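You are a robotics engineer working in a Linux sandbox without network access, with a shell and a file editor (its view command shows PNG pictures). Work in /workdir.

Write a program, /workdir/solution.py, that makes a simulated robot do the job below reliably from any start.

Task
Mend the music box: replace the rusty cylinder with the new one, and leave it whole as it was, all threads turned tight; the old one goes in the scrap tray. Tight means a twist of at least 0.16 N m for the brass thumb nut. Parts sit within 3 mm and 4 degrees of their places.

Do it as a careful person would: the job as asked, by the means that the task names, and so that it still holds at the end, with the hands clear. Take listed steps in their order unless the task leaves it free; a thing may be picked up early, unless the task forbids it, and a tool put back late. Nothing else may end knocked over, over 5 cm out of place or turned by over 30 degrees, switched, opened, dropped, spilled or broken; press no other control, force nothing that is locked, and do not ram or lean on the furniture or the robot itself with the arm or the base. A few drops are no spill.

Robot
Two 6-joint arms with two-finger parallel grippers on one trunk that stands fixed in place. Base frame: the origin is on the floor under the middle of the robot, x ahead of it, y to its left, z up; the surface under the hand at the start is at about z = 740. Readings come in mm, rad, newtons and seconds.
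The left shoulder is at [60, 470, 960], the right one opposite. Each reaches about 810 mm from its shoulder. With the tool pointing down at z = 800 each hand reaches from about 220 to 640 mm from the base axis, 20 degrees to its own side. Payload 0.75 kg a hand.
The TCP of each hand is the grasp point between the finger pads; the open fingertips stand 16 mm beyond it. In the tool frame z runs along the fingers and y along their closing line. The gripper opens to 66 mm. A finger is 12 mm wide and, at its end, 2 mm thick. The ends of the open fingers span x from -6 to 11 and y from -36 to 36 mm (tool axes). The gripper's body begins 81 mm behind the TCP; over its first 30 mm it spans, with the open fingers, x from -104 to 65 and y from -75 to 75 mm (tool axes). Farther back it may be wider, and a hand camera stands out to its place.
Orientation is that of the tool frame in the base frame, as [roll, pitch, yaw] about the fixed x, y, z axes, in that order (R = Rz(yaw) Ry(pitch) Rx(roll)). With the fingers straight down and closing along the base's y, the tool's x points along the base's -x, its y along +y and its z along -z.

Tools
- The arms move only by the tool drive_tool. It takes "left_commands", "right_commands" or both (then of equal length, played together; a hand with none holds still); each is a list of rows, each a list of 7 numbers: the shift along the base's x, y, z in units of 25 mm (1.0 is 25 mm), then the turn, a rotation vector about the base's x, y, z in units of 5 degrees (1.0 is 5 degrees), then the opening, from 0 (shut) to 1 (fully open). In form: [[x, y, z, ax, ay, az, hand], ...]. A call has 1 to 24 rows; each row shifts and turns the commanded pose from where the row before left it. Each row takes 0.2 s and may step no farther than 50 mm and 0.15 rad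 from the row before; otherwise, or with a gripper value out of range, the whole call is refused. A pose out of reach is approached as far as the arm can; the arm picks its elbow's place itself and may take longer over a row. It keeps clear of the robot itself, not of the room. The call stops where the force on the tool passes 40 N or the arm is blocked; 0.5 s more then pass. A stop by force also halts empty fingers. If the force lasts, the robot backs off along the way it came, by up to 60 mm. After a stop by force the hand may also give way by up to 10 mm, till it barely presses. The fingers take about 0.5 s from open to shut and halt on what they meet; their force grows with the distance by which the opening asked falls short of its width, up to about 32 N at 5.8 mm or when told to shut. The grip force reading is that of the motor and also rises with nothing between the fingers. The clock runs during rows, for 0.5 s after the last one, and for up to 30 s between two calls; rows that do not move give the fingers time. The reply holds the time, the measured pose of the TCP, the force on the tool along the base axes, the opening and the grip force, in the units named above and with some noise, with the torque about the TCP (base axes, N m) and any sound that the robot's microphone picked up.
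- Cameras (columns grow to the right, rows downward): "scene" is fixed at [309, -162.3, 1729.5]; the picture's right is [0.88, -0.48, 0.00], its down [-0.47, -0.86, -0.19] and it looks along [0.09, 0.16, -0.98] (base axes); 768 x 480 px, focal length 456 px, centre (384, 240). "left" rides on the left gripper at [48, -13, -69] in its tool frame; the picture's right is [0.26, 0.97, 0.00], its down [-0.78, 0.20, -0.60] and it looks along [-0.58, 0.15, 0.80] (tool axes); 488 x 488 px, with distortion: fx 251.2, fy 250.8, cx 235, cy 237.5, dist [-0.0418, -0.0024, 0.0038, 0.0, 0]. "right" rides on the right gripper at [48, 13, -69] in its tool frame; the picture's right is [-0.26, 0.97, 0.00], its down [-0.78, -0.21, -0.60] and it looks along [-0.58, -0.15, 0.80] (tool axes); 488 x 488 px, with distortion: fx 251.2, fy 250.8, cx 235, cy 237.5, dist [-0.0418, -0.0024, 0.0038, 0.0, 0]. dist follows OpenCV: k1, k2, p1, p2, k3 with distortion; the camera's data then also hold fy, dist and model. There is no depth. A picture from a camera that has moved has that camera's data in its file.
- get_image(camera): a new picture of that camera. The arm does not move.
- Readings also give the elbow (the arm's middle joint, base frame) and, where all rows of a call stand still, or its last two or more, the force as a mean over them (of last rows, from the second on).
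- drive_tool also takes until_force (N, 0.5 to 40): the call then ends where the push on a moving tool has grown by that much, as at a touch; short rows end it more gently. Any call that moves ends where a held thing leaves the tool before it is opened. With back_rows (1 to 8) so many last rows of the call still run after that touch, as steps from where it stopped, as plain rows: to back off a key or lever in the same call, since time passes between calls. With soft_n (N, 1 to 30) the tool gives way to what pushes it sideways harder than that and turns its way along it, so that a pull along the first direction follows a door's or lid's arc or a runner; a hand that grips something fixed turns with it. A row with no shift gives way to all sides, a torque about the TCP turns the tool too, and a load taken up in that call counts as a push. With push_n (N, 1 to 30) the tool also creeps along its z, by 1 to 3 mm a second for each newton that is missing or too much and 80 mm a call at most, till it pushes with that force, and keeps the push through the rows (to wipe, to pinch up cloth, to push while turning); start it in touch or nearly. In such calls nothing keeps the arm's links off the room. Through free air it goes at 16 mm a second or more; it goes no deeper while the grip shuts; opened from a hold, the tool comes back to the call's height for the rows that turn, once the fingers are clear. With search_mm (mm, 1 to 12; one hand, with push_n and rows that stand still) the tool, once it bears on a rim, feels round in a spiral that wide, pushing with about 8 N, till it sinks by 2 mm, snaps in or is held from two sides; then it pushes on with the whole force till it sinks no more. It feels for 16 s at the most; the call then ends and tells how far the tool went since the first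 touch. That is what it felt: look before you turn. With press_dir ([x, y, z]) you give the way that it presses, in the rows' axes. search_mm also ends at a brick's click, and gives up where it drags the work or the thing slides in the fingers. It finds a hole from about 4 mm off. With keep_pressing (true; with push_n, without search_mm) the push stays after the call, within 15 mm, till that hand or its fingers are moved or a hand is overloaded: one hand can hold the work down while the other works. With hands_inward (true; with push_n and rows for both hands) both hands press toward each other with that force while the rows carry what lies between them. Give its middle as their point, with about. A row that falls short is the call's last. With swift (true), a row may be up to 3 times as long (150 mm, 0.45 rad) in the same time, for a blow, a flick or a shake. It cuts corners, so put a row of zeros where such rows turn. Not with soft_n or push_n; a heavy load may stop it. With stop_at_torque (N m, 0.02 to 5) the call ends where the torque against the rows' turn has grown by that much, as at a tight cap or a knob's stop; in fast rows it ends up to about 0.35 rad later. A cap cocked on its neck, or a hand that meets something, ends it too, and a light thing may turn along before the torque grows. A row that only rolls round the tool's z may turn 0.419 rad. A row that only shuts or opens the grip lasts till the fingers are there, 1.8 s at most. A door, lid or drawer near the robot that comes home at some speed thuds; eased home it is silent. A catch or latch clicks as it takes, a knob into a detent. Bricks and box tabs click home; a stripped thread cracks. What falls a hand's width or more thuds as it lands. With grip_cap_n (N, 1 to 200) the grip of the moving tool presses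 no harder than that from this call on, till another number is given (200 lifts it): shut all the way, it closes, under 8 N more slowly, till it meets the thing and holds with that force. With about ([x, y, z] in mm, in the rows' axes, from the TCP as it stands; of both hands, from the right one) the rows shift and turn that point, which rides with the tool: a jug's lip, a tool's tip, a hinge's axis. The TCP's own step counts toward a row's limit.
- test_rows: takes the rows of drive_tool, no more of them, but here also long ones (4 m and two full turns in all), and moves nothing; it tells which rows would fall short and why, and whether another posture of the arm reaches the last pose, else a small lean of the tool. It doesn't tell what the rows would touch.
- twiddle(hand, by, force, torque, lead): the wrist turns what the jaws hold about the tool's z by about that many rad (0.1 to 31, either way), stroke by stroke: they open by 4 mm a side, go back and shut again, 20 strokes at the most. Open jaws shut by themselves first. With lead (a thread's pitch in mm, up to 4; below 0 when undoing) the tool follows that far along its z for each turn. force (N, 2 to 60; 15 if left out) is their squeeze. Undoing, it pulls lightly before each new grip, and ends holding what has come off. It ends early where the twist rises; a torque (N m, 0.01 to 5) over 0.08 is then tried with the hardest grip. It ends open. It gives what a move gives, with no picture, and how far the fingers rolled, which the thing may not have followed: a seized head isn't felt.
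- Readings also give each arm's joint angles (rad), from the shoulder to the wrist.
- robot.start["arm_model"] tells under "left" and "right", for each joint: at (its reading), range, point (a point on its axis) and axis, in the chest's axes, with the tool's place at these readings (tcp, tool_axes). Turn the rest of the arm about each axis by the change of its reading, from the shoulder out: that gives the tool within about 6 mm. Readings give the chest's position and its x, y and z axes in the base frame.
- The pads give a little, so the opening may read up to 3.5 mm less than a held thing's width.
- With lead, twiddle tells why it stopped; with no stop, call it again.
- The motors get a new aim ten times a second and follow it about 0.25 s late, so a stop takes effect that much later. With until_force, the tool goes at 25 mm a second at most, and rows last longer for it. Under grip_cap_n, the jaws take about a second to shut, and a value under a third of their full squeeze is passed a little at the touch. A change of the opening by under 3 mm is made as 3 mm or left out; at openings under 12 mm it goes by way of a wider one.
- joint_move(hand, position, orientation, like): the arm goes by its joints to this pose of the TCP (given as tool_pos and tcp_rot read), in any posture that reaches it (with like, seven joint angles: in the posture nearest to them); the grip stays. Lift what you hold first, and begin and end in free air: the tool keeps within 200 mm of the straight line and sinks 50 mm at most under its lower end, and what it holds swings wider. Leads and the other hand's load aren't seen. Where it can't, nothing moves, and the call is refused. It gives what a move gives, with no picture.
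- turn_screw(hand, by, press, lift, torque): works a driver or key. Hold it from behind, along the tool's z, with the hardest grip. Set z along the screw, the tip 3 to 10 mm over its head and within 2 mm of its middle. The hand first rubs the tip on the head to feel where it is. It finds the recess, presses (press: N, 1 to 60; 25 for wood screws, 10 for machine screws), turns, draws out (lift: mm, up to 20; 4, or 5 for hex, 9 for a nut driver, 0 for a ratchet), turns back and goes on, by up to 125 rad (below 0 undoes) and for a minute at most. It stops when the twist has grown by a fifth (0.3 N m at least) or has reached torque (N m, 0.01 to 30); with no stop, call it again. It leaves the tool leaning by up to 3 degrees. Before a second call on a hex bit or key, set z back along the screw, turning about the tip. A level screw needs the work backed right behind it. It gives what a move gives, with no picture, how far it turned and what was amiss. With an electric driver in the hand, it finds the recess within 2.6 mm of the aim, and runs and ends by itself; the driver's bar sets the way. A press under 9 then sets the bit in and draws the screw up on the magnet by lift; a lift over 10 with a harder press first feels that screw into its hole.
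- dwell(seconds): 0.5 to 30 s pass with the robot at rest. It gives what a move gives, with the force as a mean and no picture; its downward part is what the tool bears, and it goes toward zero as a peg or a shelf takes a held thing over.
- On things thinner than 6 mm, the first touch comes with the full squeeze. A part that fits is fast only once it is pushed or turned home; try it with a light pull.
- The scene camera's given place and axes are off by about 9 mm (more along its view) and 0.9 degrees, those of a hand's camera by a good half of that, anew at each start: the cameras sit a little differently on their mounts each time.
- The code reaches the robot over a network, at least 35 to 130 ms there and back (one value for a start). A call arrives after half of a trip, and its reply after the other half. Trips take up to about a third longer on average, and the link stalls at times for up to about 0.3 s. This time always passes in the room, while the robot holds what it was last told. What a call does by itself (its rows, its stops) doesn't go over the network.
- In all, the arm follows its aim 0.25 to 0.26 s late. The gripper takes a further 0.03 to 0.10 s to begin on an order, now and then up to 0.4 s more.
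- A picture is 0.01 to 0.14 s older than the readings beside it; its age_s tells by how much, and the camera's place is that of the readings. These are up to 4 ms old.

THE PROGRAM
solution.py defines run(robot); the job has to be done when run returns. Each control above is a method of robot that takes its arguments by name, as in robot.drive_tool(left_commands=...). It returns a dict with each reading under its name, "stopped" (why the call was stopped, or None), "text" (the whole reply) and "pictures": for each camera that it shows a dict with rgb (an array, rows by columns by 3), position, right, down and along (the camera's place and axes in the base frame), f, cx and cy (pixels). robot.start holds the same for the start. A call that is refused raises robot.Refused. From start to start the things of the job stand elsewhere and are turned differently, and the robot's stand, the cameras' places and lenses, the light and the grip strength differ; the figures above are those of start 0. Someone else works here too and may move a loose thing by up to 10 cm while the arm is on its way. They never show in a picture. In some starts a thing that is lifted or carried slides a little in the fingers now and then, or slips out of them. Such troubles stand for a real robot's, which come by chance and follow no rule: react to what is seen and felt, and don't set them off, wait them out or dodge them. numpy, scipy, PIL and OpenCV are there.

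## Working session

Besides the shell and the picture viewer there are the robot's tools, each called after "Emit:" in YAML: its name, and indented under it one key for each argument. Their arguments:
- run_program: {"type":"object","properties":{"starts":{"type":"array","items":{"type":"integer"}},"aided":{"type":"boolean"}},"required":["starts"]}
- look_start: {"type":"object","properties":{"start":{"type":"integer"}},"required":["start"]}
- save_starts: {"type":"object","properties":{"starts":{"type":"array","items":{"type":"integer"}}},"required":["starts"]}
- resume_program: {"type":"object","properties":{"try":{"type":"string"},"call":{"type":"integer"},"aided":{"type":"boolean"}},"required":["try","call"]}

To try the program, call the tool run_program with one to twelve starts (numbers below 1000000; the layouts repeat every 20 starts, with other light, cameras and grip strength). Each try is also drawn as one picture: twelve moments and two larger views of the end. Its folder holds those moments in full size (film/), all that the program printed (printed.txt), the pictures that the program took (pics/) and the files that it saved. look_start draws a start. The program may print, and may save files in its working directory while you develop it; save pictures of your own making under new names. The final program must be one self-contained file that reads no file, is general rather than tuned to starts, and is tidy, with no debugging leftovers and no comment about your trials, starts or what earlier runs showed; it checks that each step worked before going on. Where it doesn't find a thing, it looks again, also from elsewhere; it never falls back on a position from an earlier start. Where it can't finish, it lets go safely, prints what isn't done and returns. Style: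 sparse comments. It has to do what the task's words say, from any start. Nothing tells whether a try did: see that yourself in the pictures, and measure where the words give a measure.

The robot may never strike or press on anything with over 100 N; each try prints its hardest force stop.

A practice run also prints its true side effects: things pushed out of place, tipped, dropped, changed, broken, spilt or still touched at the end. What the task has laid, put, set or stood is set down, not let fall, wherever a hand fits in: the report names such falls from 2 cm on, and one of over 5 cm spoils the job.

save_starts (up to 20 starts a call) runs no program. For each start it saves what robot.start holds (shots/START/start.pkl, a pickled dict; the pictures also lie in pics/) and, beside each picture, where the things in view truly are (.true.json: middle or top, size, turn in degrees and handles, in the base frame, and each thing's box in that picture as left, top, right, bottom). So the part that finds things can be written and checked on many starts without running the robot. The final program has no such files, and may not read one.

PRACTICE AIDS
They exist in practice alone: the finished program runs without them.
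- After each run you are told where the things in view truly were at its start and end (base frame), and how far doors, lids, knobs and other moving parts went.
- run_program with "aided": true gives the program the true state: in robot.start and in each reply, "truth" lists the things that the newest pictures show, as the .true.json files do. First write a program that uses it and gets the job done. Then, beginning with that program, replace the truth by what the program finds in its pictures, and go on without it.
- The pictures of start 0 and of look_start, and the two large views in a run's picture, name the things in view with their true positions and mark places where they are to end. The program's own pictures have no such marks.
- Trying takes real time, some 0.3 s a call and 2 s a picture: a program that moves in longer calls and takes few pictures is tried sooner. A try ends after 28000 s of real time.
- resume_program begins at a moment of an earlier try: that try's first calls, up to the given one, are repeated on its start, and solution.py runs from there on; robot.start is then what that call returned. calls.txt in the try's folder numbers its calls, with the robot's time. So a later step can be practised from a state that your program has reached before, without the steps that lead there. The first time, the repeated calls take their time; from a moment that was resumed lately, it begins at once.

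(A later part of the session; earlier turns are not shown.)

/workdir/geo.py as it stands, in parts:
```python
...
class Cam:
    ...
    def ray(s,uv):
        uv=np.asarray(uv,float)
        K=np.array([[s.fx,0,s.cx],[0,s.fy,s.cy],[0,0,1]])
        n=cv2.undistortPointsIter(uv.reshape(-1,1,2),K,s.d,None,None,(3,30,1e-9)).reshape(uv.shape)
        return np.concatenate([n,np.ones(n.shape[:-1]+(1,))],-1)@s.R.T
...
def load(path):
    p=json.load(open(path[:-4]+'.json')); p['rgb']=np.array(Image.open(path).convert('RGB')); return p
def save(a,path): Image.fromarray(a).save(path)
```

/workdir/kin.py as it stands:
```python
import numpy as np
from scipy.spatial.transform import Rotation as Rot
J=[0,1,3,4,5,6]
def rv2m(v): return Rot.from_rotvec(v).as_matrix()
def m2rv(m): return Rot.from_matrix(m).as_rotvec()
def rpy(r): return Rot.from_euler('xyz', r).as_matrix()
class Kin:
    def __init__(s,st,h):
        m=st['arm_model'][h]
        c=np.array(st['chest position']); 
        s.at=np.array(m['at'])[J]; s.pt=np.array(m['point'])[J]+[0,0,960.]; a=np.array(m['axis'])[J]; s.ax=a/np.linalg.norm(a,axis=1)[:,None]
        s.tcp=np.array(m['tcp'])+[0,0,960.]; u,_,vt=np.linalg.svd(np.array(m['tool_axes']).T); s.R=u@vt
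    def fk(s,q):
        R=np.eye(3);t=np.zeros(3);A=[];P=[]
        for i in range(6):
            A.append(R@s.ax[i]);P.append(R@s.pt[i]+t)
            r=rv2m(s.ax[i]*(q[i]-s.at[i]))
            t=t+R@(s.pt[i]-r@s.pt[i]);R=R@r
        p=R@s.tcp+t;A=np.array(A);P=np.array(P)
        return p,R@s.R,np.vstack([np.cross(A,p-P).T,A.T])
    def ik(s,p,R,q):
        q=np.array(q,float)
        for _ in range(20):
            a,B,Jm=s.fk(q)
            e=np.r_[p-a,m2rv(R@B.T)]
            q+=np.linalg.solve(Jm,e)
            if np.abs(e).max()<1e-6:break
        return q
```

```bash
cd /workdir
cat > grid.py <<'EOF'
import numpy as np, cv2
from geo import *
from kin import rv2m, m2rv
ZB=746.0
def ridges(rgb, sig=1.3):
    f=rgb.astype(np.float32)
    g=np.log(f[...,0]*0.5+f[...,1]*0.5+12)
    g=cv2.GaussianBlur(g,(0,0),sig)
    gx=cv2.Sobel(g,-1,1,0,ksize=3)/8; gy=cv2.Sobel(g,-1,0,1,ksize=3)/8
    xx=cv2.Sobel(g,-1,2,0,ksize=3)/4; yy=cv2.Sobel(g,-1,0,2,ksize=3)/4; xy=cv2.Sobel(g,-1,1,1,ksize=3)/4
    root=np.hypot((xx-yy)/2,xy); lam=(xx+yy)/2-root; lam2=(xx+yy)/2+root
    th=0.5*np.arctan2(-2*xy,yy-xx)
    nx,ny=np.cos(th),np.sin(th)
    t=-(gx*nx+gy*ny)/np.minimum(lam,-1e-9)
    b=cv2.GaussianBlur(f,(0,0),1.5)
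    blue=(b[...,2]>1.2*b[...,0]+2)&(b[...,2]>1.12*b[...,1])&(b[...,1]>0.98*b[...,0])&(b[...,2]>25)
    blue=cv2.erode(blue.astype(np.uint8),np.ones((5,5),np.uint8))>0
    blue[:3]=blue[-3:]=False; blue[:,:3]=blue[:,-3:]=False
    if blue.sum()<500: return np.zeros((0,2)),np.zeros((0,2)),np.zeros(0)
    noise=np.median(np.abs(lam2[blue]))
    ok=blue&(lam<-3.0*noise)&(np.abs(t*nx)<=0.55)&(np.abs(t*ny)<=0.55)&(np.abs(lam2)<-0.6*lam)
    w=cv2.GaussianBlur(np.dstack([np.cos(2*th),np.sin(2*th)])*(ok*-lam)[...,None],(0,0),2.5)
    s=cv2.GaussianBlur(ok*-lam,(0,0),2.5)
    coh=np.hypot(w[...,0],w[...,1])/(s+1e-12)
    ok&=coh>0.75
    n,lab,stt,_=cv2.connectedComponentsWithStats(ok.astype(np.uint8))
    ok&=stt[lab,4]>=5
    v,u=np.nonzero(ok)
    a=0.5*np.arctan2(w[v,u,1],w[v,u,0])
    return np.c_[u+(t*nx)[v,u],v+(t*ny)[v,u]],np.c_[-np.sin(a),np.cos(a)],-lam[v,u]
def gridfit(c,R0,C0,verbose=False):
    uv,d,s=ridges(c.rgb)
    if len(uv)<150: return None
    r=c.ray(uv)@c.R; r2=c.ray(uv+d)@c.R
    n=np.cross(r,r2); n/=np.linalg.norm(n,axis=1)[:,None]
    R=R0.copy()
    keep=(r@R.T)[:,2]/np.linalg.norm(r,axis=1)<-0.35
    uv,r,n,s=uv[keep],r[keep],n[keep],s[keep]
    for sc in [0.15,0.1,0.07,0.05,0.04,0.04]:
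        N=n@R.T; k=(np.abs(N[:,1])<np.abs(N[:,0])).astype(int)
        e=N[np.arange(len(N)),k]; Jm=np.cross(N,np.eye(3)[k])
        w=1/(1+(e/sc)**2)**2
        R=rv2m(-np.linalg.solve(Jm.T@(Jm*w[:,None])+1.0*np.eye(3),Jm.T@(w*e)))@R
    keep=np.abs(e)<0.12
    uv,r,k,s=uv[keep],r[keep],1-k[keep],s[keep]
    D=r@R.T; a=D[np.arange(len(D)),k]/-D[:,2]
    h0=C0[2]-ZB; hs=np.arange(h0-25,h0+25,0.5)
    wt=(-D[:,2]/np.linalg.norm(D,axis=1))**4
    Z=[(np.exp(2j*np.pi*hs[:,None]*a[k==j]/20)*wt[k==j]).sum(1) for j in (0,1)]
    i=np.argmax(np.abs(Z[0])+np.abs(Z[1]))
    C=np.array([-np.angle(Z[0][i])*20/2/np.pi,-np.angle(Z[1][i])*20/2/np.pi,hs[i]+ZB])
    idx=np.arange(len(r))
    for sc in [5,4,3,2,1.5,1,.7,.5,.5,.5]:
        D=r@R.T; h=C[2]-ZB
        x=C[k]+h*D[idx,k]/-D[:,2]
        L=np.round(x/20)*20
        N=np.zeros((len(r),3)); N[idx,k]=h; N[:,2]=L-C[k]
        nc=N@R; sca=c.fx/np.hypot(nc[:,0],nc[:,1])
        e=(N*D).sum(1)*sca
        Jr=np.cross(D,N)*sca[:,None]
        Jt=np.zeros((len(r),3)); Jt[idx,k]=-D[:,2]*sca; Jt[:,2]=D[idx,k]*sca
        Jm=np.c_[Jr,Jt]
        pitch=20*-D[:,2]*sca
        w=(pitch>6)/(1+(e/np.minimum(sc,pitch/6))**2)**2
        H=Jm.T@(Jm*w[:,None])
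        dx=-np.linalg.solve(H+1e-3*np.eye(6),Jm.T@(w*e))
        R=rv2m(dx[:3])@R; C=C+dx[3:]
    inl=np.abs(e)<0.7
    prof=[[np.median(s[m]) if (m:=inl&(k==j)&(np.round(L/20)%5==q)).sum()>8 else 0 for q in range(5)] for j in (0,1)]
    return dict(R=R,C=C,n=inl.sum(),frac=inl.mean(),rms=np.sqrt(np.mean(e[inl]**2)),sd=np.sqrt(np.diag(np.linalg.inv(H+1e-6*np.eye(6))))*0.5,uv=uv,inl=inl,prof=np.array(prof),e=e)
EOF
python3 -c "
from grid import *
import glob,time
np.set_printoptions(precision=2,suppress=True,linewidth=200)
o=[]
for f in sorted(glob.glob('runs/002_start0/pics/*t.png')):
    c=Cam(load(f)); t=time.time()
    g=gridfit(c,c.R,c.C)
    if g is None: print(f,None);continue
    d=g['C']-c.C+[389,26+10,0]; d[:2]=(d[:2]+10)%20-10
    print(f[-13:],np.degrees(m2rv(g['R']@c.R.T)),d,g['n'],round(g['frac'],2),round(g['rms'],2),g['sd']*[57,57,57,1,1,1],(g['prof']*1000).round().astype(int).tolist(),round(time.time()-t,2))
    im=c.rgb.copy()
    for (u,v),i in zip(g['uv'],g['inl']): im[int(round(v)),int(round(u))]=(0,255,0) if i else (255,0,0)
    o.append(im)
save(np.concatenate([np.concatenate(o[i:i+4],1) for i in (0,4,8)],0),'v/m.png')
"
```

```text
/000_left.png [ 0.62 -3.09 -1.6 ] [-3.52 -7.17 -3.52] 2066 0.96 0.3 [0.02 0.06 0.01 0.43 0.18 0.09] [[19, 19, 18, 19, 30], [0, 23, 22, 21, 24]] 0.04
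000_right.png [-1.96 -1.91  0.41] [ 3.4   4.12 -8.57] 2981 0.96 0.28 [0.02 0.03 0.01 0.2  0.14 0.06] [[14, 14, 14, 28, 14], [17, 14, 20, 17, 12]] 0.04
004_right.png [-2.49 -1.15  1.01] [ 4.29  2.02 -6.91] 2704 0.96 0.25 [0.03 0.04 0.01 0.25 0.16 0.07] [[16, 14, 16, 31, 16], [19, 24, 15, 0, 12]] 0.03
008_right.png [-1.87 -1.19  1.92] [ 3.98  1.29 -7.36] 3855 0.95 0.27 [0.01 0.02 0.   0.06 0.04 0.02] [[25, 22, 25, 40, 24], [14, 23, 32, 17, 13]] 0.04
011_right.png [-1.81 -1.69  2.28] [-2.12  9.02 -5.57] 4044 0.93 0.3 [0.01 0.01 0.   0.03 0.02 0.01] [[18, 28, 47, 26, 25], [24, 9, 13, 24, 36]] 0.05
/016_left.png [ 0.86 -2.91 -1.69] [-3.83 -9.22 -3.86] 1849 0.96 0.28 [0.01 0.03 0.01 0.17 0.1  0.06] [[21, 23, 19, 22, 34], [24, 20, 18, 19, 24]] 0.03
/019_left.png [ 0.85 -2.67 -2.06] [-3.08 -9.33 -3.05] 1055 0.97 0.29 [0.02 0.04 0.01 0.17 0.12 0.11] [[24, 22, 25, 30, 44], [28, 24, 22, 0, 33]] 0.03
/023_left.png [ 0.5  -2.52 -2.01] [-7.68 -4.47 -1.15] 1312 0.98 0.26 [0.04 0.03 0.02 0.15 0.18 0.11] [[25, 23, 23, 34, 23], [44, 32, 22, 32, 18]] 0.03
/028_left.png [ 0.23 -2.89 -2.7 ] [-5.27 -8.06 -3.78] 4203 0.96 0.28 [0.01 0.03 0.   0.09 0.04 0.03] [[52, 28, 27, 25, 28], [41, 37, 24, 32, 23]] 0.04
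/032_left.png [ 0.11 -2.76 -2.65] [-6.27 -8.06 -4.  ] 3792 0.9 0.33 [0.01 0.02 0.   0.03 0.03 0.02] [[62, 37, 32, 29, 39], [26, 32, 25, 49, 45]] 0.04
/035_left.png [ 0.07 -2.87 -2.69] [-6.33 -8.25 -3.83] 4464 0.91 0.32 [0.01 0.01 0.   0.02 0.02 0.02] [[59, 37, 31, 28, 27], [24, 30, 28, 53, 43]] 0.05
/037_left.png [ 0.16 -2.68 -2.66] [-5.99 -8.56 -3.71] 3691 0.9 0.32 [0.01 0.02 0.   0.04 0.03 0.02] [[62, 38, 32, 30, 35], [25, 32, 29, 54, 44]] 0.04
```

View /workdir/v/m.png

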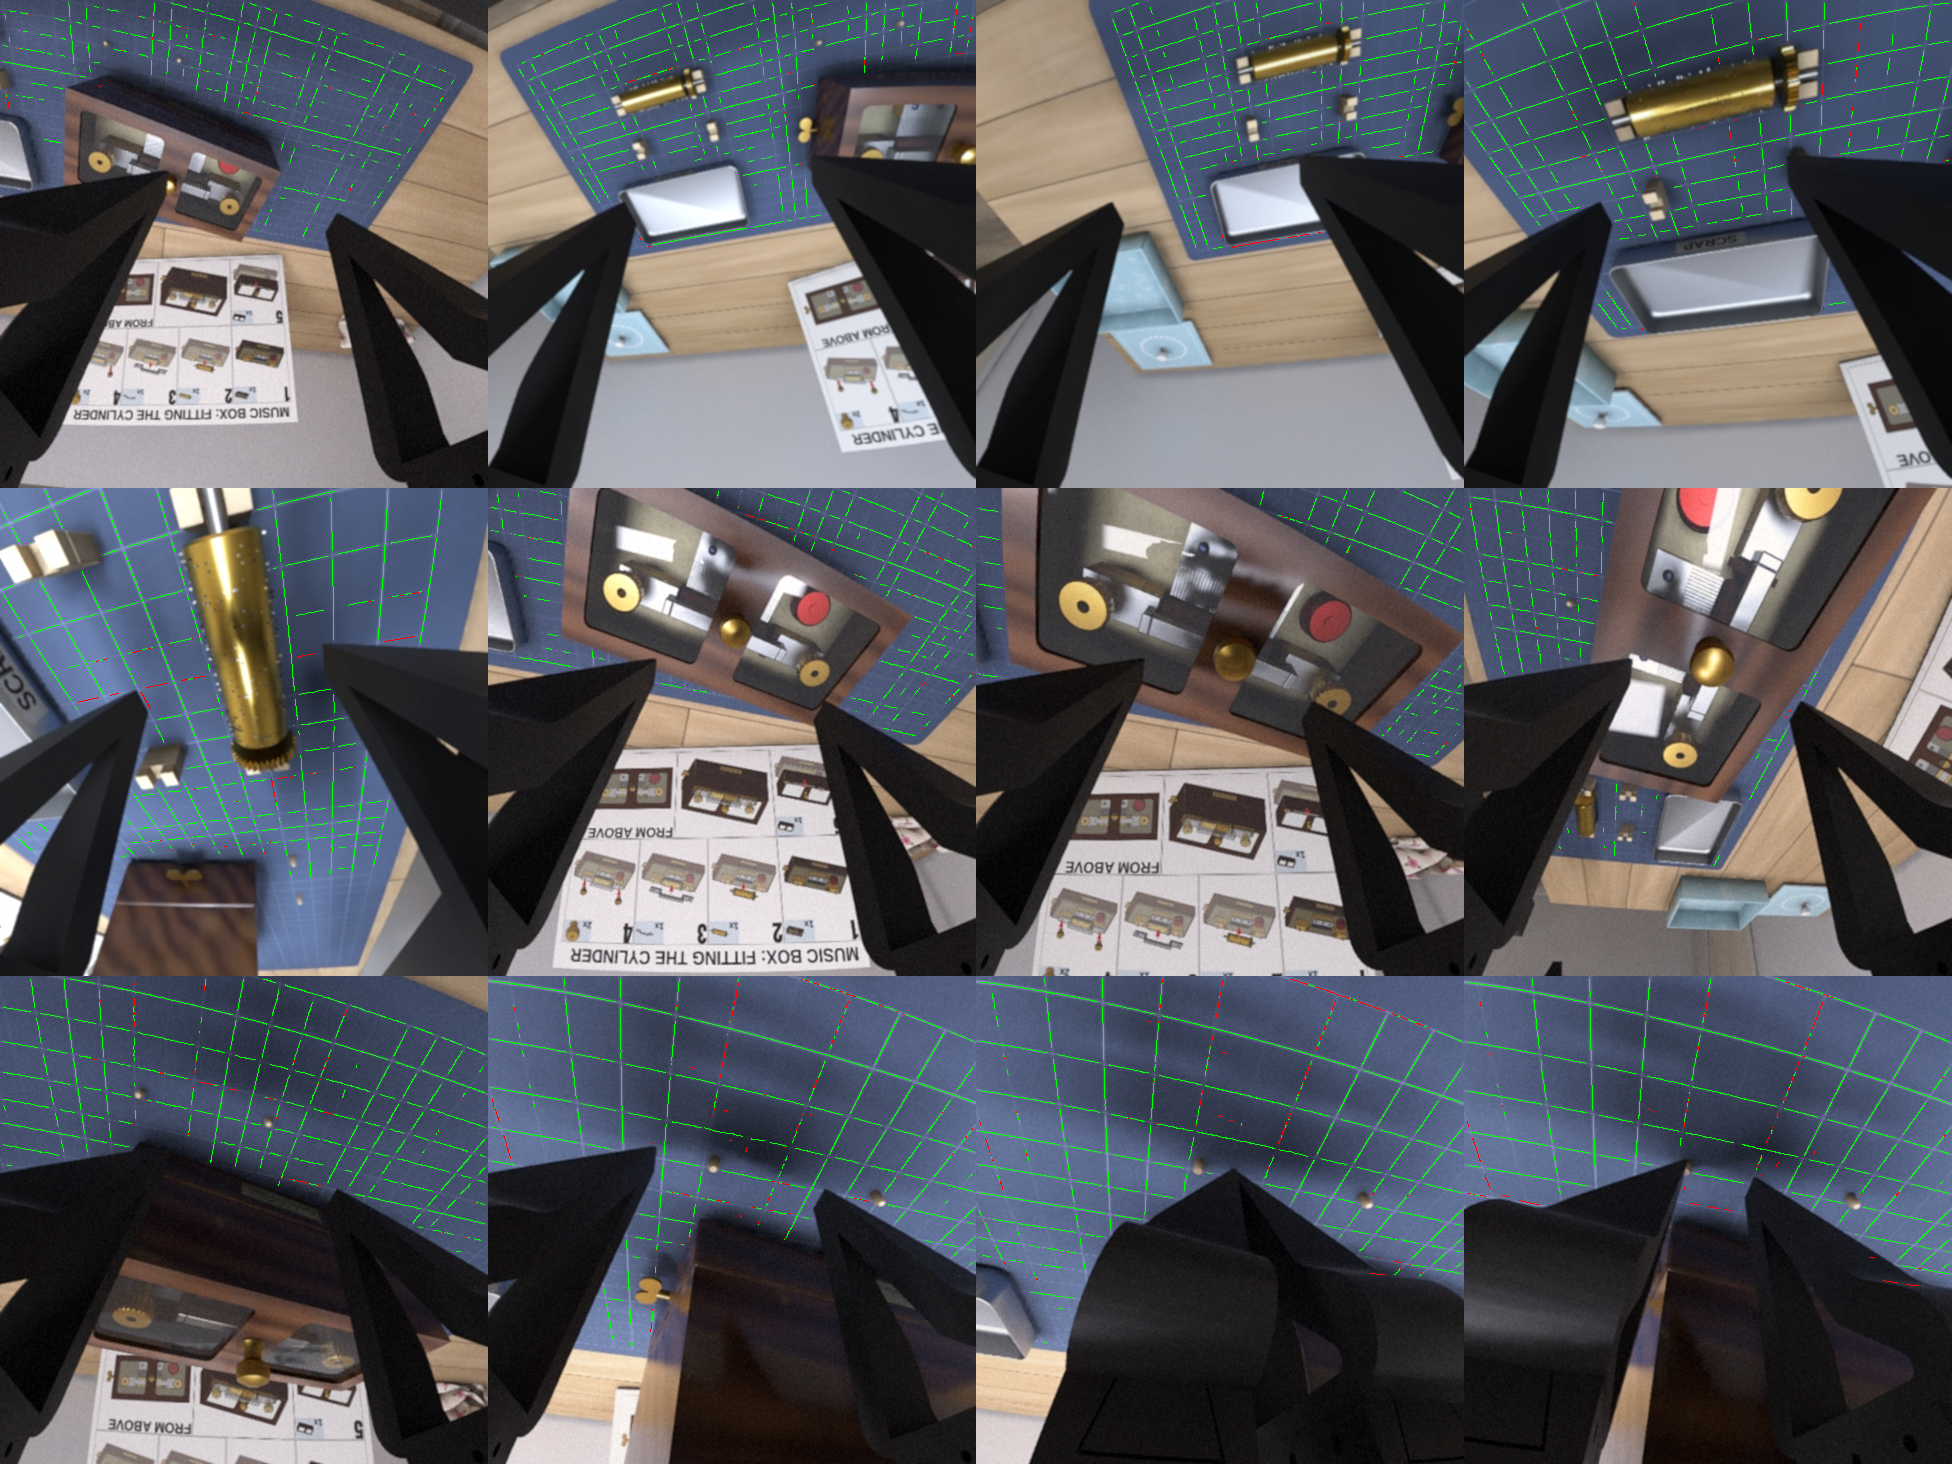

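```bash
cd /workdir; python3 -c "
from geo import *
from kin import *
np.set_printoptions(precision=3,suppress=True,linewidth=200)
o=[]
for h,box in (('left',(120,130,400,260)),('right',(90,120,370,250))):
  row=[]
  for i in range(0,10):
    s=pickle.load(open(f'shots/{i}/start.pkl','rb'))
    p=s['pictures'][h]; c=Cam(p)
    R=rpy(s[h+'_tcp_rot'])
    if i<4: print(h,(c.C-s[h+'_tool_pos'])@R,(R.T@c.R).T.ravel(),p['f'],p['fy'],p['cx'],p['cy'],p['dist'],s[h+'_opening'])
    a=(255*(c.rgb[box[1]:box[3],box[0]:box[2]]/255)**0.6).astype(np.uint8)
    row.append(cv2.resize(a,None,fx=1.5,fy=1.5,interpolation=cv2.INTER_CUBIC))
  o+= [np.concatenate(row[:5],0),np.concatenate(row[5:],0)]
save(np.concatenate(o,1),'v/m.png')
"; python3 -c "
from grid import *
from kin import *
np.set_printoptions(precision=1,suppress=True,linewidth=200)
for i in range(20):
  s=pickle.load(open(f'shots/{i}/start.pkl','rb'))
  t=[x for x in json.load(open(f'shots/{i}/pics/000_scene.true.json'))['things'] if 'board' in x['name']][0]
  Rb=rv2m([0,0,np.radians(t['yaw']+90)]); b=np.array(t['centre'][:2]+[0])
  out=[]
  for h in ('left','right'):
    c=Cam(s['pictures'][h]); g=gridfit(c,Rb.T@c.R,Rb.T@(c.C-b))
    if g is None: out.append('None');continue
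    d=g['C']-Rb.T@(c.C-b)+[0,10,0]; d[:2]=(d[:2]+10)%20-10
    out.append(f\"{np.degrees(m2rv(g['R']@c.R.T@Rb))} {d} {g['n']} {g['frac']:.2f} {g['rms']:.2f}\")
  print(i,*out,sep=' | ')
"
```

```text
left [ 47.08  -13.491 -70.208] [ 0.254  0.967  0.    -0.776  0.204 -0.596 -0.577  0.151  0.803] 251.2 250.8 235.0 237.5 [-0.042 -0.002  0.004  0.     0.   ] 65.9
left [ 47.618 -12.895 -69.902] [ 0.254  0.967  0.001 -0.776  0.204 -0.596 -0.577  0.151  0.803] 251.2 250.8 235.0 237.5 [-0.042 -0.002  0.004  0.     0.   ] 65.9
left [ 47.011 -12.262 -70.127] [ 0.255  0.967  0.001 -0.775  0.205 -0.597 -0.578  0.152  0.802] 251.2 250.8 235.0 237.5 [-0.042 -0.002  0.004  0.     0.   ] 66.0
left [ 47.547 -11.726 -70.197] [ 0.257  0.966  0.    -0.776  0.207 -0.596 -0.576  0.153  0.803] 251.2 250.8 235.0 237.5 [-0.042 -0.002  0.004  0.     0.   ] 66.1
right [ 47.102  13.313 -69.149] [-0.257  0.966  0.002 -0.776 -0.205 -0.596 -0.576 -0.155  0.803] 251.2 250.8 235.0 237.5 [-0.042 -0.002  0.004  0.     0.   ] 65.9
right [ 47.073  12.699 -69.045] [-0.257  0.966  0.001 -0.776 -0.206 -0.596 -0.576 -0.154  0.803] 251.2 250.8 235.0 237.5 [-0.042 -0.002  0.004  0.     0.   ] 65.9
right [ 47.81   13.201 -69.05 ] [-0.256  0.967  0.    -0.775 -0.205 -0.598 -0.578 -0.153  0.801] 251.2 250.8 235.0 237.5 [-0.042 -0.002  0.004  0.     0.   ] 66.0
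right [ 48.106  13.326 -69.252] [-0.255  0.967  0.002 -0.776 -0.204 -0.596 -0.576 -0.154  0.803] 251.2 250.8 235.0 237.5 [-0.042 -0.002  0.004  0.     0.   ] 66.1
0 | [ 0.6 -3.1 -1.6] [-3.5 -7.2 -3.5] 2066 0.96 0.30 | [-2.  -1.9  0.4] [ 3.4  4.1 -8.6] 2981 0.96 0.28
1 | [-3.5  1.5  5.2] [-2.3 -5.1  3.5] 3125 0.98 0.25 | [-1.5  0.3  1.1] [ 8.7 -2.8 -6.8] 2532 0.96 0.25
2 | [-2.   2.8 -0.1] [3.6 5.5 6.1] 3172 0.99 0.25 | [0.3 0.5 2.1] [ 4.3 -0.9  6. ] 3424 0.98 0.23
3 | [ 2.3 -2.1 -0.5] [-2.   3.1 -6.3] 1521 0.93 0.29 | [-0.7 -3.1  1.5] [ 8.8  5.2 -6.5] 2501 0.97 0.26
4 | [ 2.8 -0.8 -0.6] [-4.9  3.  -1.8] 3538 0.97 0.27 | [-0.7 -1.6 -0.3] [-6.1  9.8  0.4] 3739 0.98 0.21
5 | [-1.7  2.3  1.1] [1.7 1.6 5.6] 2914 0.98 0.27 | [ 1.1 -5.6  1.6] [ 9.7 -4.7  2.2] 2624 0.96 0.26
6 | [ 1.1 -3.9 -1.9] [-0.9 -7.5 -6.6] 2581 0.96 0.29 | [ 1.  -0.1  2.7] [ 3.5 -3.6 -3.9] 4313 0.98 0.24
7 | [-0.3 -1.5  1.8] [-3.4 -9.3 -4.3] 2351 0.97 0.29 | [ 1.6 -1.4 -4.6] [-1.2  8.1 -3. ] 2760 0.97 0.27
8 | [ 2.   2.  -0.8] [5.9 5.1 1.6] 1837 0.96 0.27 | [-1.   5.2  0.6] [ -5.9 -10.   27.8] 1141 0.62 0.32
9 | [ 0.4 -0.3  1. ] [-0.4 -2.4  8.2] 2181 0.98 0.27 | [ 1.5  0.3 -1. ] [ 3.6 -0.5  6. ] 3455 0.99 0.26
10 | [ 4.6 -3.5 -1.2] [  5.2  -1.8 -14.4] 1666 0.98 0.27 | [3.2 0.5 3.6] [-5.8 -0.8  6.2] 3252 0.98 0.26
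11 | [ 1.4 -4.5 -3.1] [ -7.7  -7.1 -10.3] 3314 0.97 0.26 | [ 0.5 -3.2  1. ] [-9.2  6.5 -0.8] 3252 0.97 0.26
12 | [-5.2  0.1 -0. ] [8.7 5.6 8.7] 2396 0.98 0.28 | [-1.   0.5  1.1] [0.8 3.4 5.4] 3603 0.96 0.27
13 | [ 0.3  0.8 -2. ] [-4.2 -0.1  9.7] 2277 0.97 0.28 | [ 0.9  0.7 -4.6] [-3.5  3.7  6.8] 4217 0.99 0.22
14 | [-0.2  0.6  0.7] [0.2 1.7 5.1] 2022 0.97 0.26 | [1.  2.4 2.6] [ 7.4 -3.3 -1.7] 3859 0.96 0.25
15 | [ 1.9 -2.4 -1.1] [-1.9 -6.3 -3. ] 2185 0.97 0.29 | [-0.3 -2.5  2.8] [ 1.3  5.4 -1.7] 3106 0.98 0.26
16 | [ 0.9  1.2 -0.2] [1.4 4.1 6.2] 4198 0.97 0.26 | [ 0.3  2.3 -2.5] [-6.2  1.1  1.1] 3750 0.98 0.25
17 | [ 1.5 -0.8  1.6] [ 8.2  0.2 -0.9] 2246 0.98 0.26 | [-0.7  1.7 -1.1] [1.2 4.4 1.4] 1997 0.97 0.24
18 | [ 2.1 -3.8  4.3] [-2.7 -8.  -1. ] 2150 0.96 0.27 | [ 0.6 -0.5  0.7] [ 3.5 -2.  -8.3] 3752 0.96 0.22
19 | [ 3.8  0.1 -2.3] [ 8.8 -1.9 -7.4] 1229 0.99 0.24 | [-0.4  0.7  3.1] [-8.4 -3.6 10.3] 4149 0.98 0.27
```

View /workdir/v/m.png

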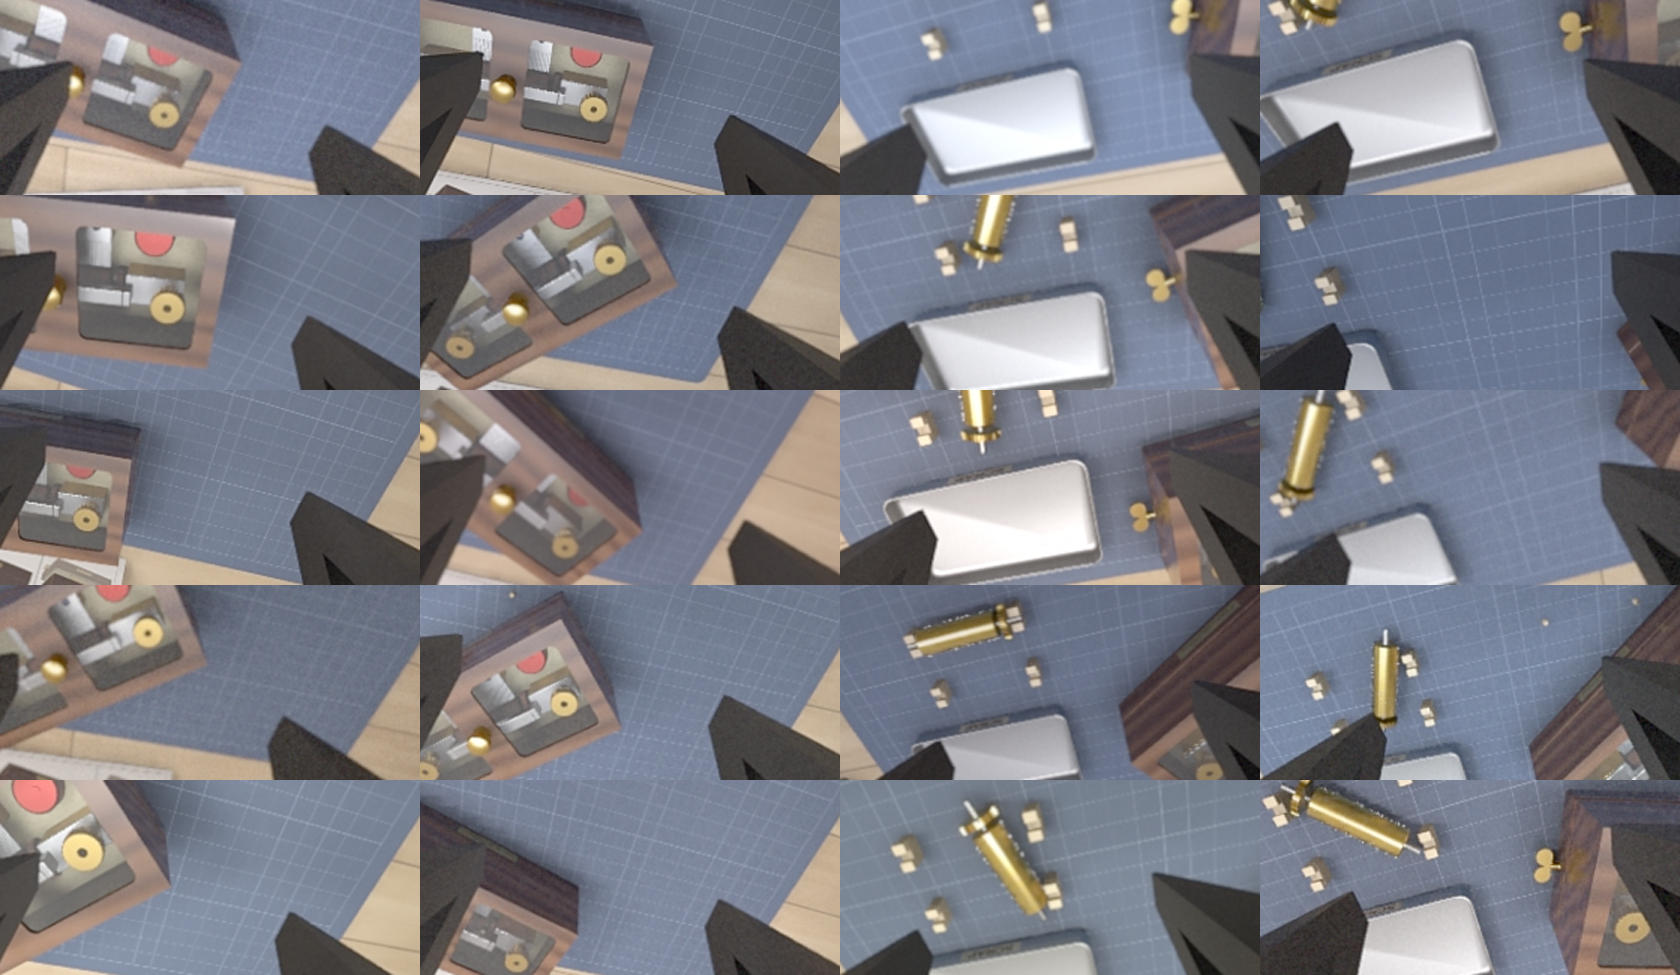

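```bash
cd /workdir
python3 -c "
from kin import *
import pickle,json
np.set_printoptions(precision=0,suppress=True,linewidth=200)
for i in range(20):
  s=pickle.load(open(f'shots/{i}/start.pkl','rb'))
  T=json.load(open(f'shots/{i}/pics/000_scene.true.json'))['things']
  g=lambda n:[x for x in T if n in x['name'] and 'centre' in x][0]
  B=[np.array(s['arm_model'][h]['point'][1][:2]) for h in ('left','right')]
  br=g('bridge'); a=np.radians(br['yaw']); u=np.array([np.cos(a),np.sin(a)]); c=np.array(br['centre'][:2])
  d=lambda p:'%d/%d'%tuple(np.linalg.norm(np.array(p[:2])-b) for b in B)
  bd=g('board'); Rb=rv2m([0,0,np.radians(bd['yaw']+90)])[:2,:2]; rel=lambda p:(np.array(p[:2])-bd['centre'][:2])@Rb
  print(i,B[0],'knob',d(g('cover')['centre']),'nutL',d(c-82*u),'br',d(c),'nutR',d(c+82*u),'new',d(g('new')['centre']),'tray',d(g('tray')['centre']),'yaw',br['yaw'],'| rel board',rel(g('cover')['centre']),rel(g('new')['centre']),rel(g('tray')['centre']))
k=Kin(s,'left'); P=k.pt; print(np.linalg.norm(np.diff(np.vstack([P,k.tcp]),axis=0),axis=1).round(1).tolist())
q=k.at.copy()
for r in range(400,620,20):
  q=k.ik(np.array([60+r*.7071,470-r*.7071,815]),np.diag([-1.,1,-1]),q); print(r,q.round(2).tolist())
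"
```

```text
0 [ 60. 470.] knob 522/662 nutL 487/742 br 532/667 nutR 585/593 new 728/358 tray 818/477 yaw -99.0 | rel board [28. 62.] [ -78. -240.] [  87. -261.]
1 [ 60. 470.] knob 533/637 nutL 467/703 br 539/645 nutR 612/593 new 709/403 tray 800/496 yaw -76.0 | rel board [-0. 10.] [ -57. -238.] [  85. -262.]
2 [ 60. 470.] knob 576/646 nutL 523/717 br 584/654 nutR 649/595 new 715/370 tray 792/456 yaw -86.0 | rel board [88.  6.] [ -49. -238.] [  82. -262.]
3 [ 60. 470.] knob 515/686 nutL 435/728 br 516/697 nutR 597/675 new 682/415 tray 778/528 yaw -52.0 | rel board [21. 24.] [ -79. -240.] [  86. -261.]
4 [ 60. 470.] knob 438/810 nutL 365/851 br 442/821 nutR 521/799 new 589/510 tray 703/563 yaw -47.0 | rel board [36. 78.] [ -52. -217.] [  84. -263.]
5 [ 60. 470.] knob 470/693 nutL 420/769 br 478/700 nutR 543/634 new 667/415 tray 742/496 yaw -85.0 | rel board [42. 41.] [ -42. -240.] [  87. -261.]
6 [ 60. 470.] knob 519/703 nutL 439/736 br 520/715 nutR 602/703 new 818/336 tray 889/456 yaw -45.0 | rel board [ 31. 167.] [ -58. -251.] [  83. -263.]
7 [ 60. 470.] knob 498/710 nutL 498/792 br 509/710 nutR 534/628 new 785/357 tray 865/470 yaw -119.0 | rel board [ 16. 153.] [ -58. -244.] [  85. -263.]
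8 [ 60. 470.] knob 559/649 nutL 477/684 br 559/661 nutR 641/647 new 736/391 tray 840/492 yaw -49.0 | rel board [23. 43.] [ -65. -222.] [  84. -262.]
9 [ 60. 470.] knob 589/639 nutL 561/720 br 599/644 nutR 645/570 new 760/363 tray 840/468 yaw -106.0 | rel board [63. 30.] [ -53. -240.] [  86. -262.]
10 [ 60. 470.] knob 451/723 nutL 412/802 br 460/729 nutR 518/658 new 761/379 tray 831/488 yaw -90.0 | rel board [-16. 147.] [ -51. -256.] [  85. -263.]
11 [ 60. 470.] knob 529/665 nutL 503/747 br 538/669 nutR 583/592 new 760/365 tray 841/460 yaw -106.0 | rel board [42. 88.] [ -48. -234.] [  82. -263.]
12 [ 60. 470.] knob 403/741 nutL 338/808 br 408/750 nutR 482/697 new 632/413 tray 670/532 yaw -68.0 | rel board [ 9. 86.] [ -78. -241.] [  70. -209.]
13 [ 60. 470.] knob 474/849 nutL 420/905 br 482/860 nutR 549/820 new 703/446 tray 809/563 yaw -62.0 | rel board [ 31. 181.] [ -79. -240.] [  86. -262.]
14 [ 60. 470.] knob 506/676 nutL 437/736 br 511/685 nutR 587/640 new 684/364 tray 771/469 yaw -68.0 | rel board [57. 44.] [ -82. -240.] [  82. -262.]
15 [ 60. 470.] knob 517/687 nutL 435/709 br 516/699 nutR 598/697 new 802/359 tray 843/482 yaw -37.0 | rel board [ 24. 101.] [ -46. -282.] [  85. -262.]
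16 [ 60. 470.] knob 590/663 nutL 567/744 br 601/667 nutR 643/592 new 722/364 tray 818/477 yaw -107.0 | rel board [72. 22.] [ -81. -240.] [  84. -262.]
17 [ 60. 470.] knob 532/626 nutL 485/704 br 540/632 nutR 602/562 new 729/393 tray 821/488 yaw -94.0 | rel board [ 2. 30.] [ -53. -228.] [  86. -262.]
18 [ 60. 470.] knob 546/725 nutL 567/805 br 558/723 nutR 560/642 new 793/376 tray 852/523 yaw -132.0 | rel board [ 30. 141.] [ -79. -240.] [  80. -221.]
19 [ 60. 470.] knob 530/759 nutL 502/836 br 540/765 nutR 587/696 new 778/347 tray 867/480 yaw -94.0 | rel board [ 80. 173.] [ -80. -240.] [  84. -263.]
[48.1, 305.8, 200.0, 100.0, 104.8, 95.0]
400 [0.79, 0.41, 1.88, 0.0, 0.86, 0.78]
420 [0.79, 0.46, 1.79, 0.0, 0.89, 0.78]
440 [0.79, 0.51, 1.7, 0.0, 0.94, 0.78]
460 [0.79, 0.56, 1.6, 0.0, 0.98, 0.78]
480 [0.79, 0.62, 1.49, 0.0, 1.03, 0.78]
500 [0.79, 0.68, 1.38, 0.0, 1.08, 0.78]
520 [0.79, 0.75, 1.25, 0.0, 1.14, 0.78]
540 [0.79, 0.82, 1.12, 0.0, 1.21, 0.78]
560 [0.79, 0.9, 0.96, 0.0, 1.29, 0.78]
580 [0.79, 1.01, 0.75, 0.0, 1.38, 0.78]
600 [0.79, 1.18, 0.41, 0.0, 1.56, 0.78]
```

```bash
cd /workdir
cat > solution.py <<'EOF'
import numpy as np, pickle, os, sys
sys.path.insert(0,'/workdir')
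from kin import *
np.set_printoptions(precision=2,suppress=True,linewidth=200)
def down(yaw):
    return Rot.from_euler('z', yaw, degrees=True).as_matrix() @ np.diag([-1.,1,-1])

def run(robot):
    st = robot.start
    bd=[x for x in st['truth'] if 'board' in x['name']][0]['centre']
    log=[]
    for h in ('left','right'):
        last = st
        cmd=np.array(st[h+'_tool_pos']); Rc=rpy(st[h+'_tcp_rot'])
        def drive(rows,tag='',**kw):
            nonlocal last,cmd,Rc
            last=robot.drive_tool(**{h+'_commands':[list(map(float,r)) for r in rows]},**kw)
            for r in rows:
                cmd=cmd+25*np.array(r[:3]); Rc=Rot.from_rotvec(np.radians(5*np.array(r[3:6]))).as_matrix()@Rc
        def move(p,R,op=1.0,step=30):
            d=np.array(p)-cmd; rv=Rot.from_matrix(R@Rc.T).as_rotvec()
            n=int(max(1,np.ceil(np.linalg.norm(d)/step),np.ceil(np.linalg.norm(rv)/0.14)))
            drive([list(d/n/25)+list(np.degrees(rv)/n/5)+[op]]*n,'move')
            drive([[0,0,0,0,0,0,op]]*4)
            r=robot.get_image(camera=h)
            log.append(dict(h=h,cmd=cmd.copy(),Rc=Rc.copy(),rd={k:v for k,v in last.items() if k!='pictures'},pic=r['pictures'][h]))
        s=1 if h=='left' else -1
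        P=np.array([bd[0]-70,bd[1]+s*350,0])
        if h=='right': P=np.array([bd[0]-100,bd[1]-100,0])
        move(P+[0,0,960],down(0))
        z=810 if h=='left' else 830
        for y in (0,-80*s,0,80*s,0): move(P+[0,0,z],down(y))
        for op in (0.7,0.4,0.2,0.0,1.0): move(P+[0,0,z],down(0),op)
        move(P+[0,0,960],down(0))
        for p,y in (([330,100*s,930],0),([430,120*s,930],30),([430,200*s,930],-50),([300,0,930],90*s),([380,300*s,930],-90*s),([330,300*s,1000],0)):
            move(p,down(y))
    pickle.dump((st,log),open('log.pkl','wb'))
EOF
```

```text
(no output)
```

Emit:
run_program:
  starts: [0,1,2,9,11,17]
  aided: true

```text
start 0: the program ran to its end; ended at 125 s after 108 calls; force stops 0; side effects: none; picture: runs/004_start0/film.png
truly, at the start (base frame, mm): walnut music box case middle [416.0, 78.0, 788.0], turned -99.0 degrees; new cylinder middle [311.0, -214.0, 767.0], turned -90.0 degrees; steel bridge middle [429.0, 86.0, 830.0], turned -99.0 degrees; glazed cover middle [417.0, 88.0, 832.0], turned -99.0 degrees; brass thumb nut middle [442.0, 167.0, 836.0], turned -99.0 degrees; brass thumb nut middle [416.0, 5.0, 836.0], turned -99.0 degrees; rusty cylinder middle [429.0, 86.0, 815.0], turned -99.0 degrees; scrap tray top [476.0, -235.0, 750.0], turned -90.0 degrees; blue craft board middle [389.0, 26.0, 755.0], turned -90.0 degrees; scrap tray middle [476.0, -235.0, 759.0], turned -90.0 degrees
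truly, at the end (base frame, mm): walnut music box case middle [416.0, 78.0, 788.0], turned -99.0 degrees; new cylinder middle [311.0, -214.0, 767.0], turned -90.0 degrees; steel bridge middle [429.0, 86.0, 830.0], turned -99.0 degrees; glazed cover middle [417.0, 88.0, 832.0], turned -99.0 degrees; brass thumb nut middle [442.0, 167.0, 836.0], turned -99.0 degrees; brass thumb nut middle [416.0, 5.0, 836.0], turned -99.0 degrees; rusty cylinder middle [429.0, 86.0, 815.0], turned -99.0 degrees; scrap tray top [476.0, -235.0, 750.0], turned -90.0 degrees; scrap tray middle [476.0, -235.0, 759.0], turned -90.0 degrees; blue craft board middle [389.0, 26.0, 755.0], turned -90.0 degrees; keepsake box middle [595.0, -550.0, 764.0], turned -90.0 degrees

start 1: the program ran to its end; ended at 135 s after 108 calls; force stops 0; side effects: none; picture: runs/004_start1/film.png
truly, at the start (base frame, mm): walnut music box case middle [409.0, 54.0, 788.0], turned -76.0 degrees; new cylinder middle [342.0, -181.0, 760.0], turned 147.0 degrees; steel bridge middle [418.0, 67.0, 830.0], turned -76.0 degrees; glazed cover middle [407.0, 65.0, 832.0], turned -76.0 degrees; brass thumb nut middle [399.0, 147.0, 836.0], turned -76.0 degrees; brass thumb nut middle [438.0, -12.0, 836.0], turned -76.0 degrees; rusty cylinder middle [418.0, 67.0, 815.0], turned -76.0 degrees; scrap tray top [483.0, -210.0, 750.0], turned -92.0 degrees; blue craft board middle [407.0, 55.0, 755.0], turned -92.0 degrees; scrap tray middle [483.0, -210.0, 759.0], turned -92.0 degrees
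truly, at the end (base frame, mm): walnut music box case middle [409.0, 54.0, 788.0], turned -76.0 degrees; new cylinder middle [342.0, -181.0, 760.0], turned 147.0 degrees; steel bridge middle [418.0, 67.0, 830.0], turned -76.0 degrees; glazed cover middle [407.0, 65.0, 832.0], turned -76.0 degrees; brass thumb nut middle [399.0, 147.0, 836.0], turned -76.0 degrees; brass thumb nut middle [438.0, -12.0, 836.0], turned -76.0 degrees; rusty cylinder middle [418.0, 67.0, 815.0], turned -76.0 degrees; scrap tray top [483.0, -210.0, 750.0], turned -92.0 degrees; scrap tray middle [483.0, -210.0, 759.0], turned -92.0 degrees; blue craft board middle [407.0, 55.0, 755.0], turned -92.0 degrees; keepsake box middle [595.0, -550.0, 764.0], turned -90.0 degrees

start 2: the program ran to its end; ended at 124 s after 108 calls; force stops 0; side effects: none; picture: runs/004_start2/film.png
truly, at the start (base frame, mm): walnut music box case middle [450.0, 34.0, 788.0], turned -86.0 degrees; new cylinder middle [313.0, -199.0, 760.0], turned 167.0 degrees; steel bridge middle [462.0, 46.0, 830.0], turned -86.0 degrees; glazed cover middle [450.0, 45.0, 832.0], turned -86.0 degrees; brass thumb nut middle [456.0, 127.0, 836.0], turned -86.0 degrees; brass thumb nut middle [467.0, -36.0, 836.0], turned -86.0 degrees; rusty cylinder middle [462.0, 46.0, 815.0], turned -86.0 degrees; scrap tray top [444.0, -223.0, 750.0], turned -90.0 degrees; scrap tray middle [444.0, -223.0, 759.0], turned -90.0 degrees; blue craft board middle [362.0, 39.0, 755.0], turned -90.0 degrees; music box leaflet middle [667.0, -32.0, 873.0], turned -89.0 degrees
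truly, at the end (base frame, mm): walnut music box case middle [450.0, 34.0, 788.0], turned -86.0 degrees; new cylinder middle [313.0, -199.0, 760.0], turned 167.0 degrees; steel bridge middle [462.0, 46.0, 830.0], turned -86.0 degrees; glazed cover middle [450.0, 45.0, 832.0], turned -86.0 degrees; brass thumb nut middle [456.0, 127.0, 836.0], turned -86.0 degrees; brass thumb nut middle [467.0, -36.0, 836.0], turned -86.0 degrees; rusty cylinder middle [462.0, 46.0, 815.0], turned -86.0 degrees; scrap tray top [444.0, -223.0, 750.0], turned -90.0 degrees; scrap tray middle [444.0, -223.0, 759.0], turned -90.0 degrees; blue craft board middle [362.0, 39.0, 755.0], turned -90.0 degrees; keepsake box middle [545.0, -550.0, 764.0], turned -90.0 degrees

start 9: the program ran to its end; ended at 125 s after 108 calls; force stops 0; side effects: none; picture: runs/004_start9/film.png
truly, at the start (base frame, mm): walnut music box case middle [452.0, 23.0, 788.0], turned -106.0 degrees; new cylinder middle [339.0, -237.0, 760.0], turned 46.0 degrees; steel bridge middle [467.0, 30.0, 830.0], turned -106.0 degrees; glazed cover middle [455.0, 33.0, 832.0], turned -106.0 degrees; brass thumb nut middle [490.0, 108.0, 836.0], turned -106.0 degrees; brass thumb nut middle [444.0, -49.0, 836.0], turned -106.0 degrees; rusty cylinder middle [467.0, 30.0, 815.0], turned -106.0 degrees; scrap tray top [478.0, -259.0, 750.0], turned -90.0 degrees; blue craft board middle [392.0, 3.0, 755.0], turned -90.0 degrees; scrap tray middle [478.0, -259.0, 759.0], turned -90.0 degrees; music box leaflet middle [712.0, -5.0, 873.0], turned -86.0 degrees
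truly, at the end (base frame, mm): walnut music box case middle [452.0, 23.0, 788.0], turned -106.0 degrees; new cylinder middle [339.0, -237.0, 760.0], turned 46.0 degrees; steel bridge middle [467.0, 30.0, 830.0], turned -106.0 degrees; glazed cover middle [455.0, 33.0, 832.0], turned -106.0 degrees; rusty cylinder middle [467.0, 30.0, 815.0], turned -106.0 degrees; scrap tray top [478.0, -259.0, 750.0], turned -90.0 degrees; blue craft board middle [392.0, 3.0, 755.0], turned -90.0 degrees; scrap tray middle [478.0, -259.0, 759.0], turned -90.0 degrees; music box leaflet middle [712.0, -5.0, 873.0], turned -86.0 degrees; keepsake box middle [595.0, -600.0, 764.0], turned -90.0 degrees

start 11: the program ran to its end; ended at 126 s after 108 calls; force stops 0; side effects: none; picture: runs/004_start11/film.png
truly, at the start (base frame, mm): walnut music box case middle [422.0, 77.0, 788.0], turned -106.0 degrees; new cylinder middle [341.0, -237.0, 760.0], turned -83.0 degrees; steel bridge middle [436.0, 84.0, 830.0], turned -106.0 degrees; glazed cover middle [425.0, 87.0, 832.0], turned -106.0 degrees; brass thumb nut middle [458.0, 163.0, 836.0], turned -106.0 degrees; brass thumb nut middle [414.0, 5.0, 836.0], turned -106.0 degrees; rusty cylinder middle [436.0, 84.0, 815.0], turned -106.0 degrees; scrap tray top [472.0, -264.0, 750.0], turned -89.0 degrees; blue craft board middle [385.0, -2.0, 755.0], turned -89.0 degrees; scrap tray middle [472.0, -264.0, 759.0], turned -89.0 degrees
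truly, at the end (base frame, mm): walnut music box case middle [422.0, 77.0, 788.0], turned -106.0 degrees; new cylinder middle [341.0, -237.0, 760.0], turned -83.0 degrees; steel bridge middle [436.0, 84.0, 830.0], turned -106.0 degrees; glazed cover middle [425.0, 87.0, 832.0], turned -106.0 degrees; scrap tray top [472.0, -264.0, 750.0], turned -89.0 degrees; scrap tray middle [472.0, -264.0, 759.0], turned -89.0 degrees; blue craft board middle [385.0, -2.0, 755.0], turned -89.0 degrees

start 17: the program ran to its end; ended at 126 s after 108 calls; force stops 0; side effects: none; picture: runs/004_start17/film.png
truly, at the start (base frame, mm): walnut music box case middle [396.0, 47.0, 788.0], turned -94.0 degrees; new cylinder middle [347.0, -201.0, 760.0], turned -157.0 degrees; steel bridge middle [409.0, 57.0, 830.0], turned -94.0 degrees; glazed cover middle [397.0, 58.0, 832.0], turned -94.0 degrees; brass thumb nut middle [415.0, 139.0, 836.0], turned -94.0 degrees; brass thumb nut middle [403.0, -25.0, 836.0], turned -94.0 degrees; rusty cylinder middle [409.0, 57.0, 815.0], turned -94.0 degrees; scrap tray top [487.0, -232.0, 750.0], turned -89.0 degrees; blue craft board middle [396.0, 28.0, 755.0], turned -89.0 degrees; scrap tray middle [487.0, -232.0, 759.0], turned -89.0 degrees
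truly, at the end (base frame, mm): walnut music box case middle [396.0, 50.0, 788.0], turned -95.0 degrees; new cylinder middle [347.0, -200.0, 761.0], turned -157.0 degrees; steel bridge middle [409.0, 59.0, 830.0], turned -95.0 degrees; glazed cover middle [397.0, 61.0, 832.0], turned -95.0 degrees; brass thumb nut middle [416.0, 141.0, 836.0], turned -95.0 degrees; brass thumb nut middle [402.0, -23.0, 836.0], turned -95.0 degrees; rusty cylinder middle [409.0, 59.0, 815.0], turned -95.0 degrees; blue craft board middle [396.0, 30.0, 755.0], turned -89.0 degrees; scrap tray middle [487.0, -230.0, 759.0], turned -89.0 degrees; music box leaflet middle [737.0, 56.0, 873.0], turned -93.0 degrees; keepsake box middle [595.0, -600.0, 764.0], turned -90.0 degrees
```

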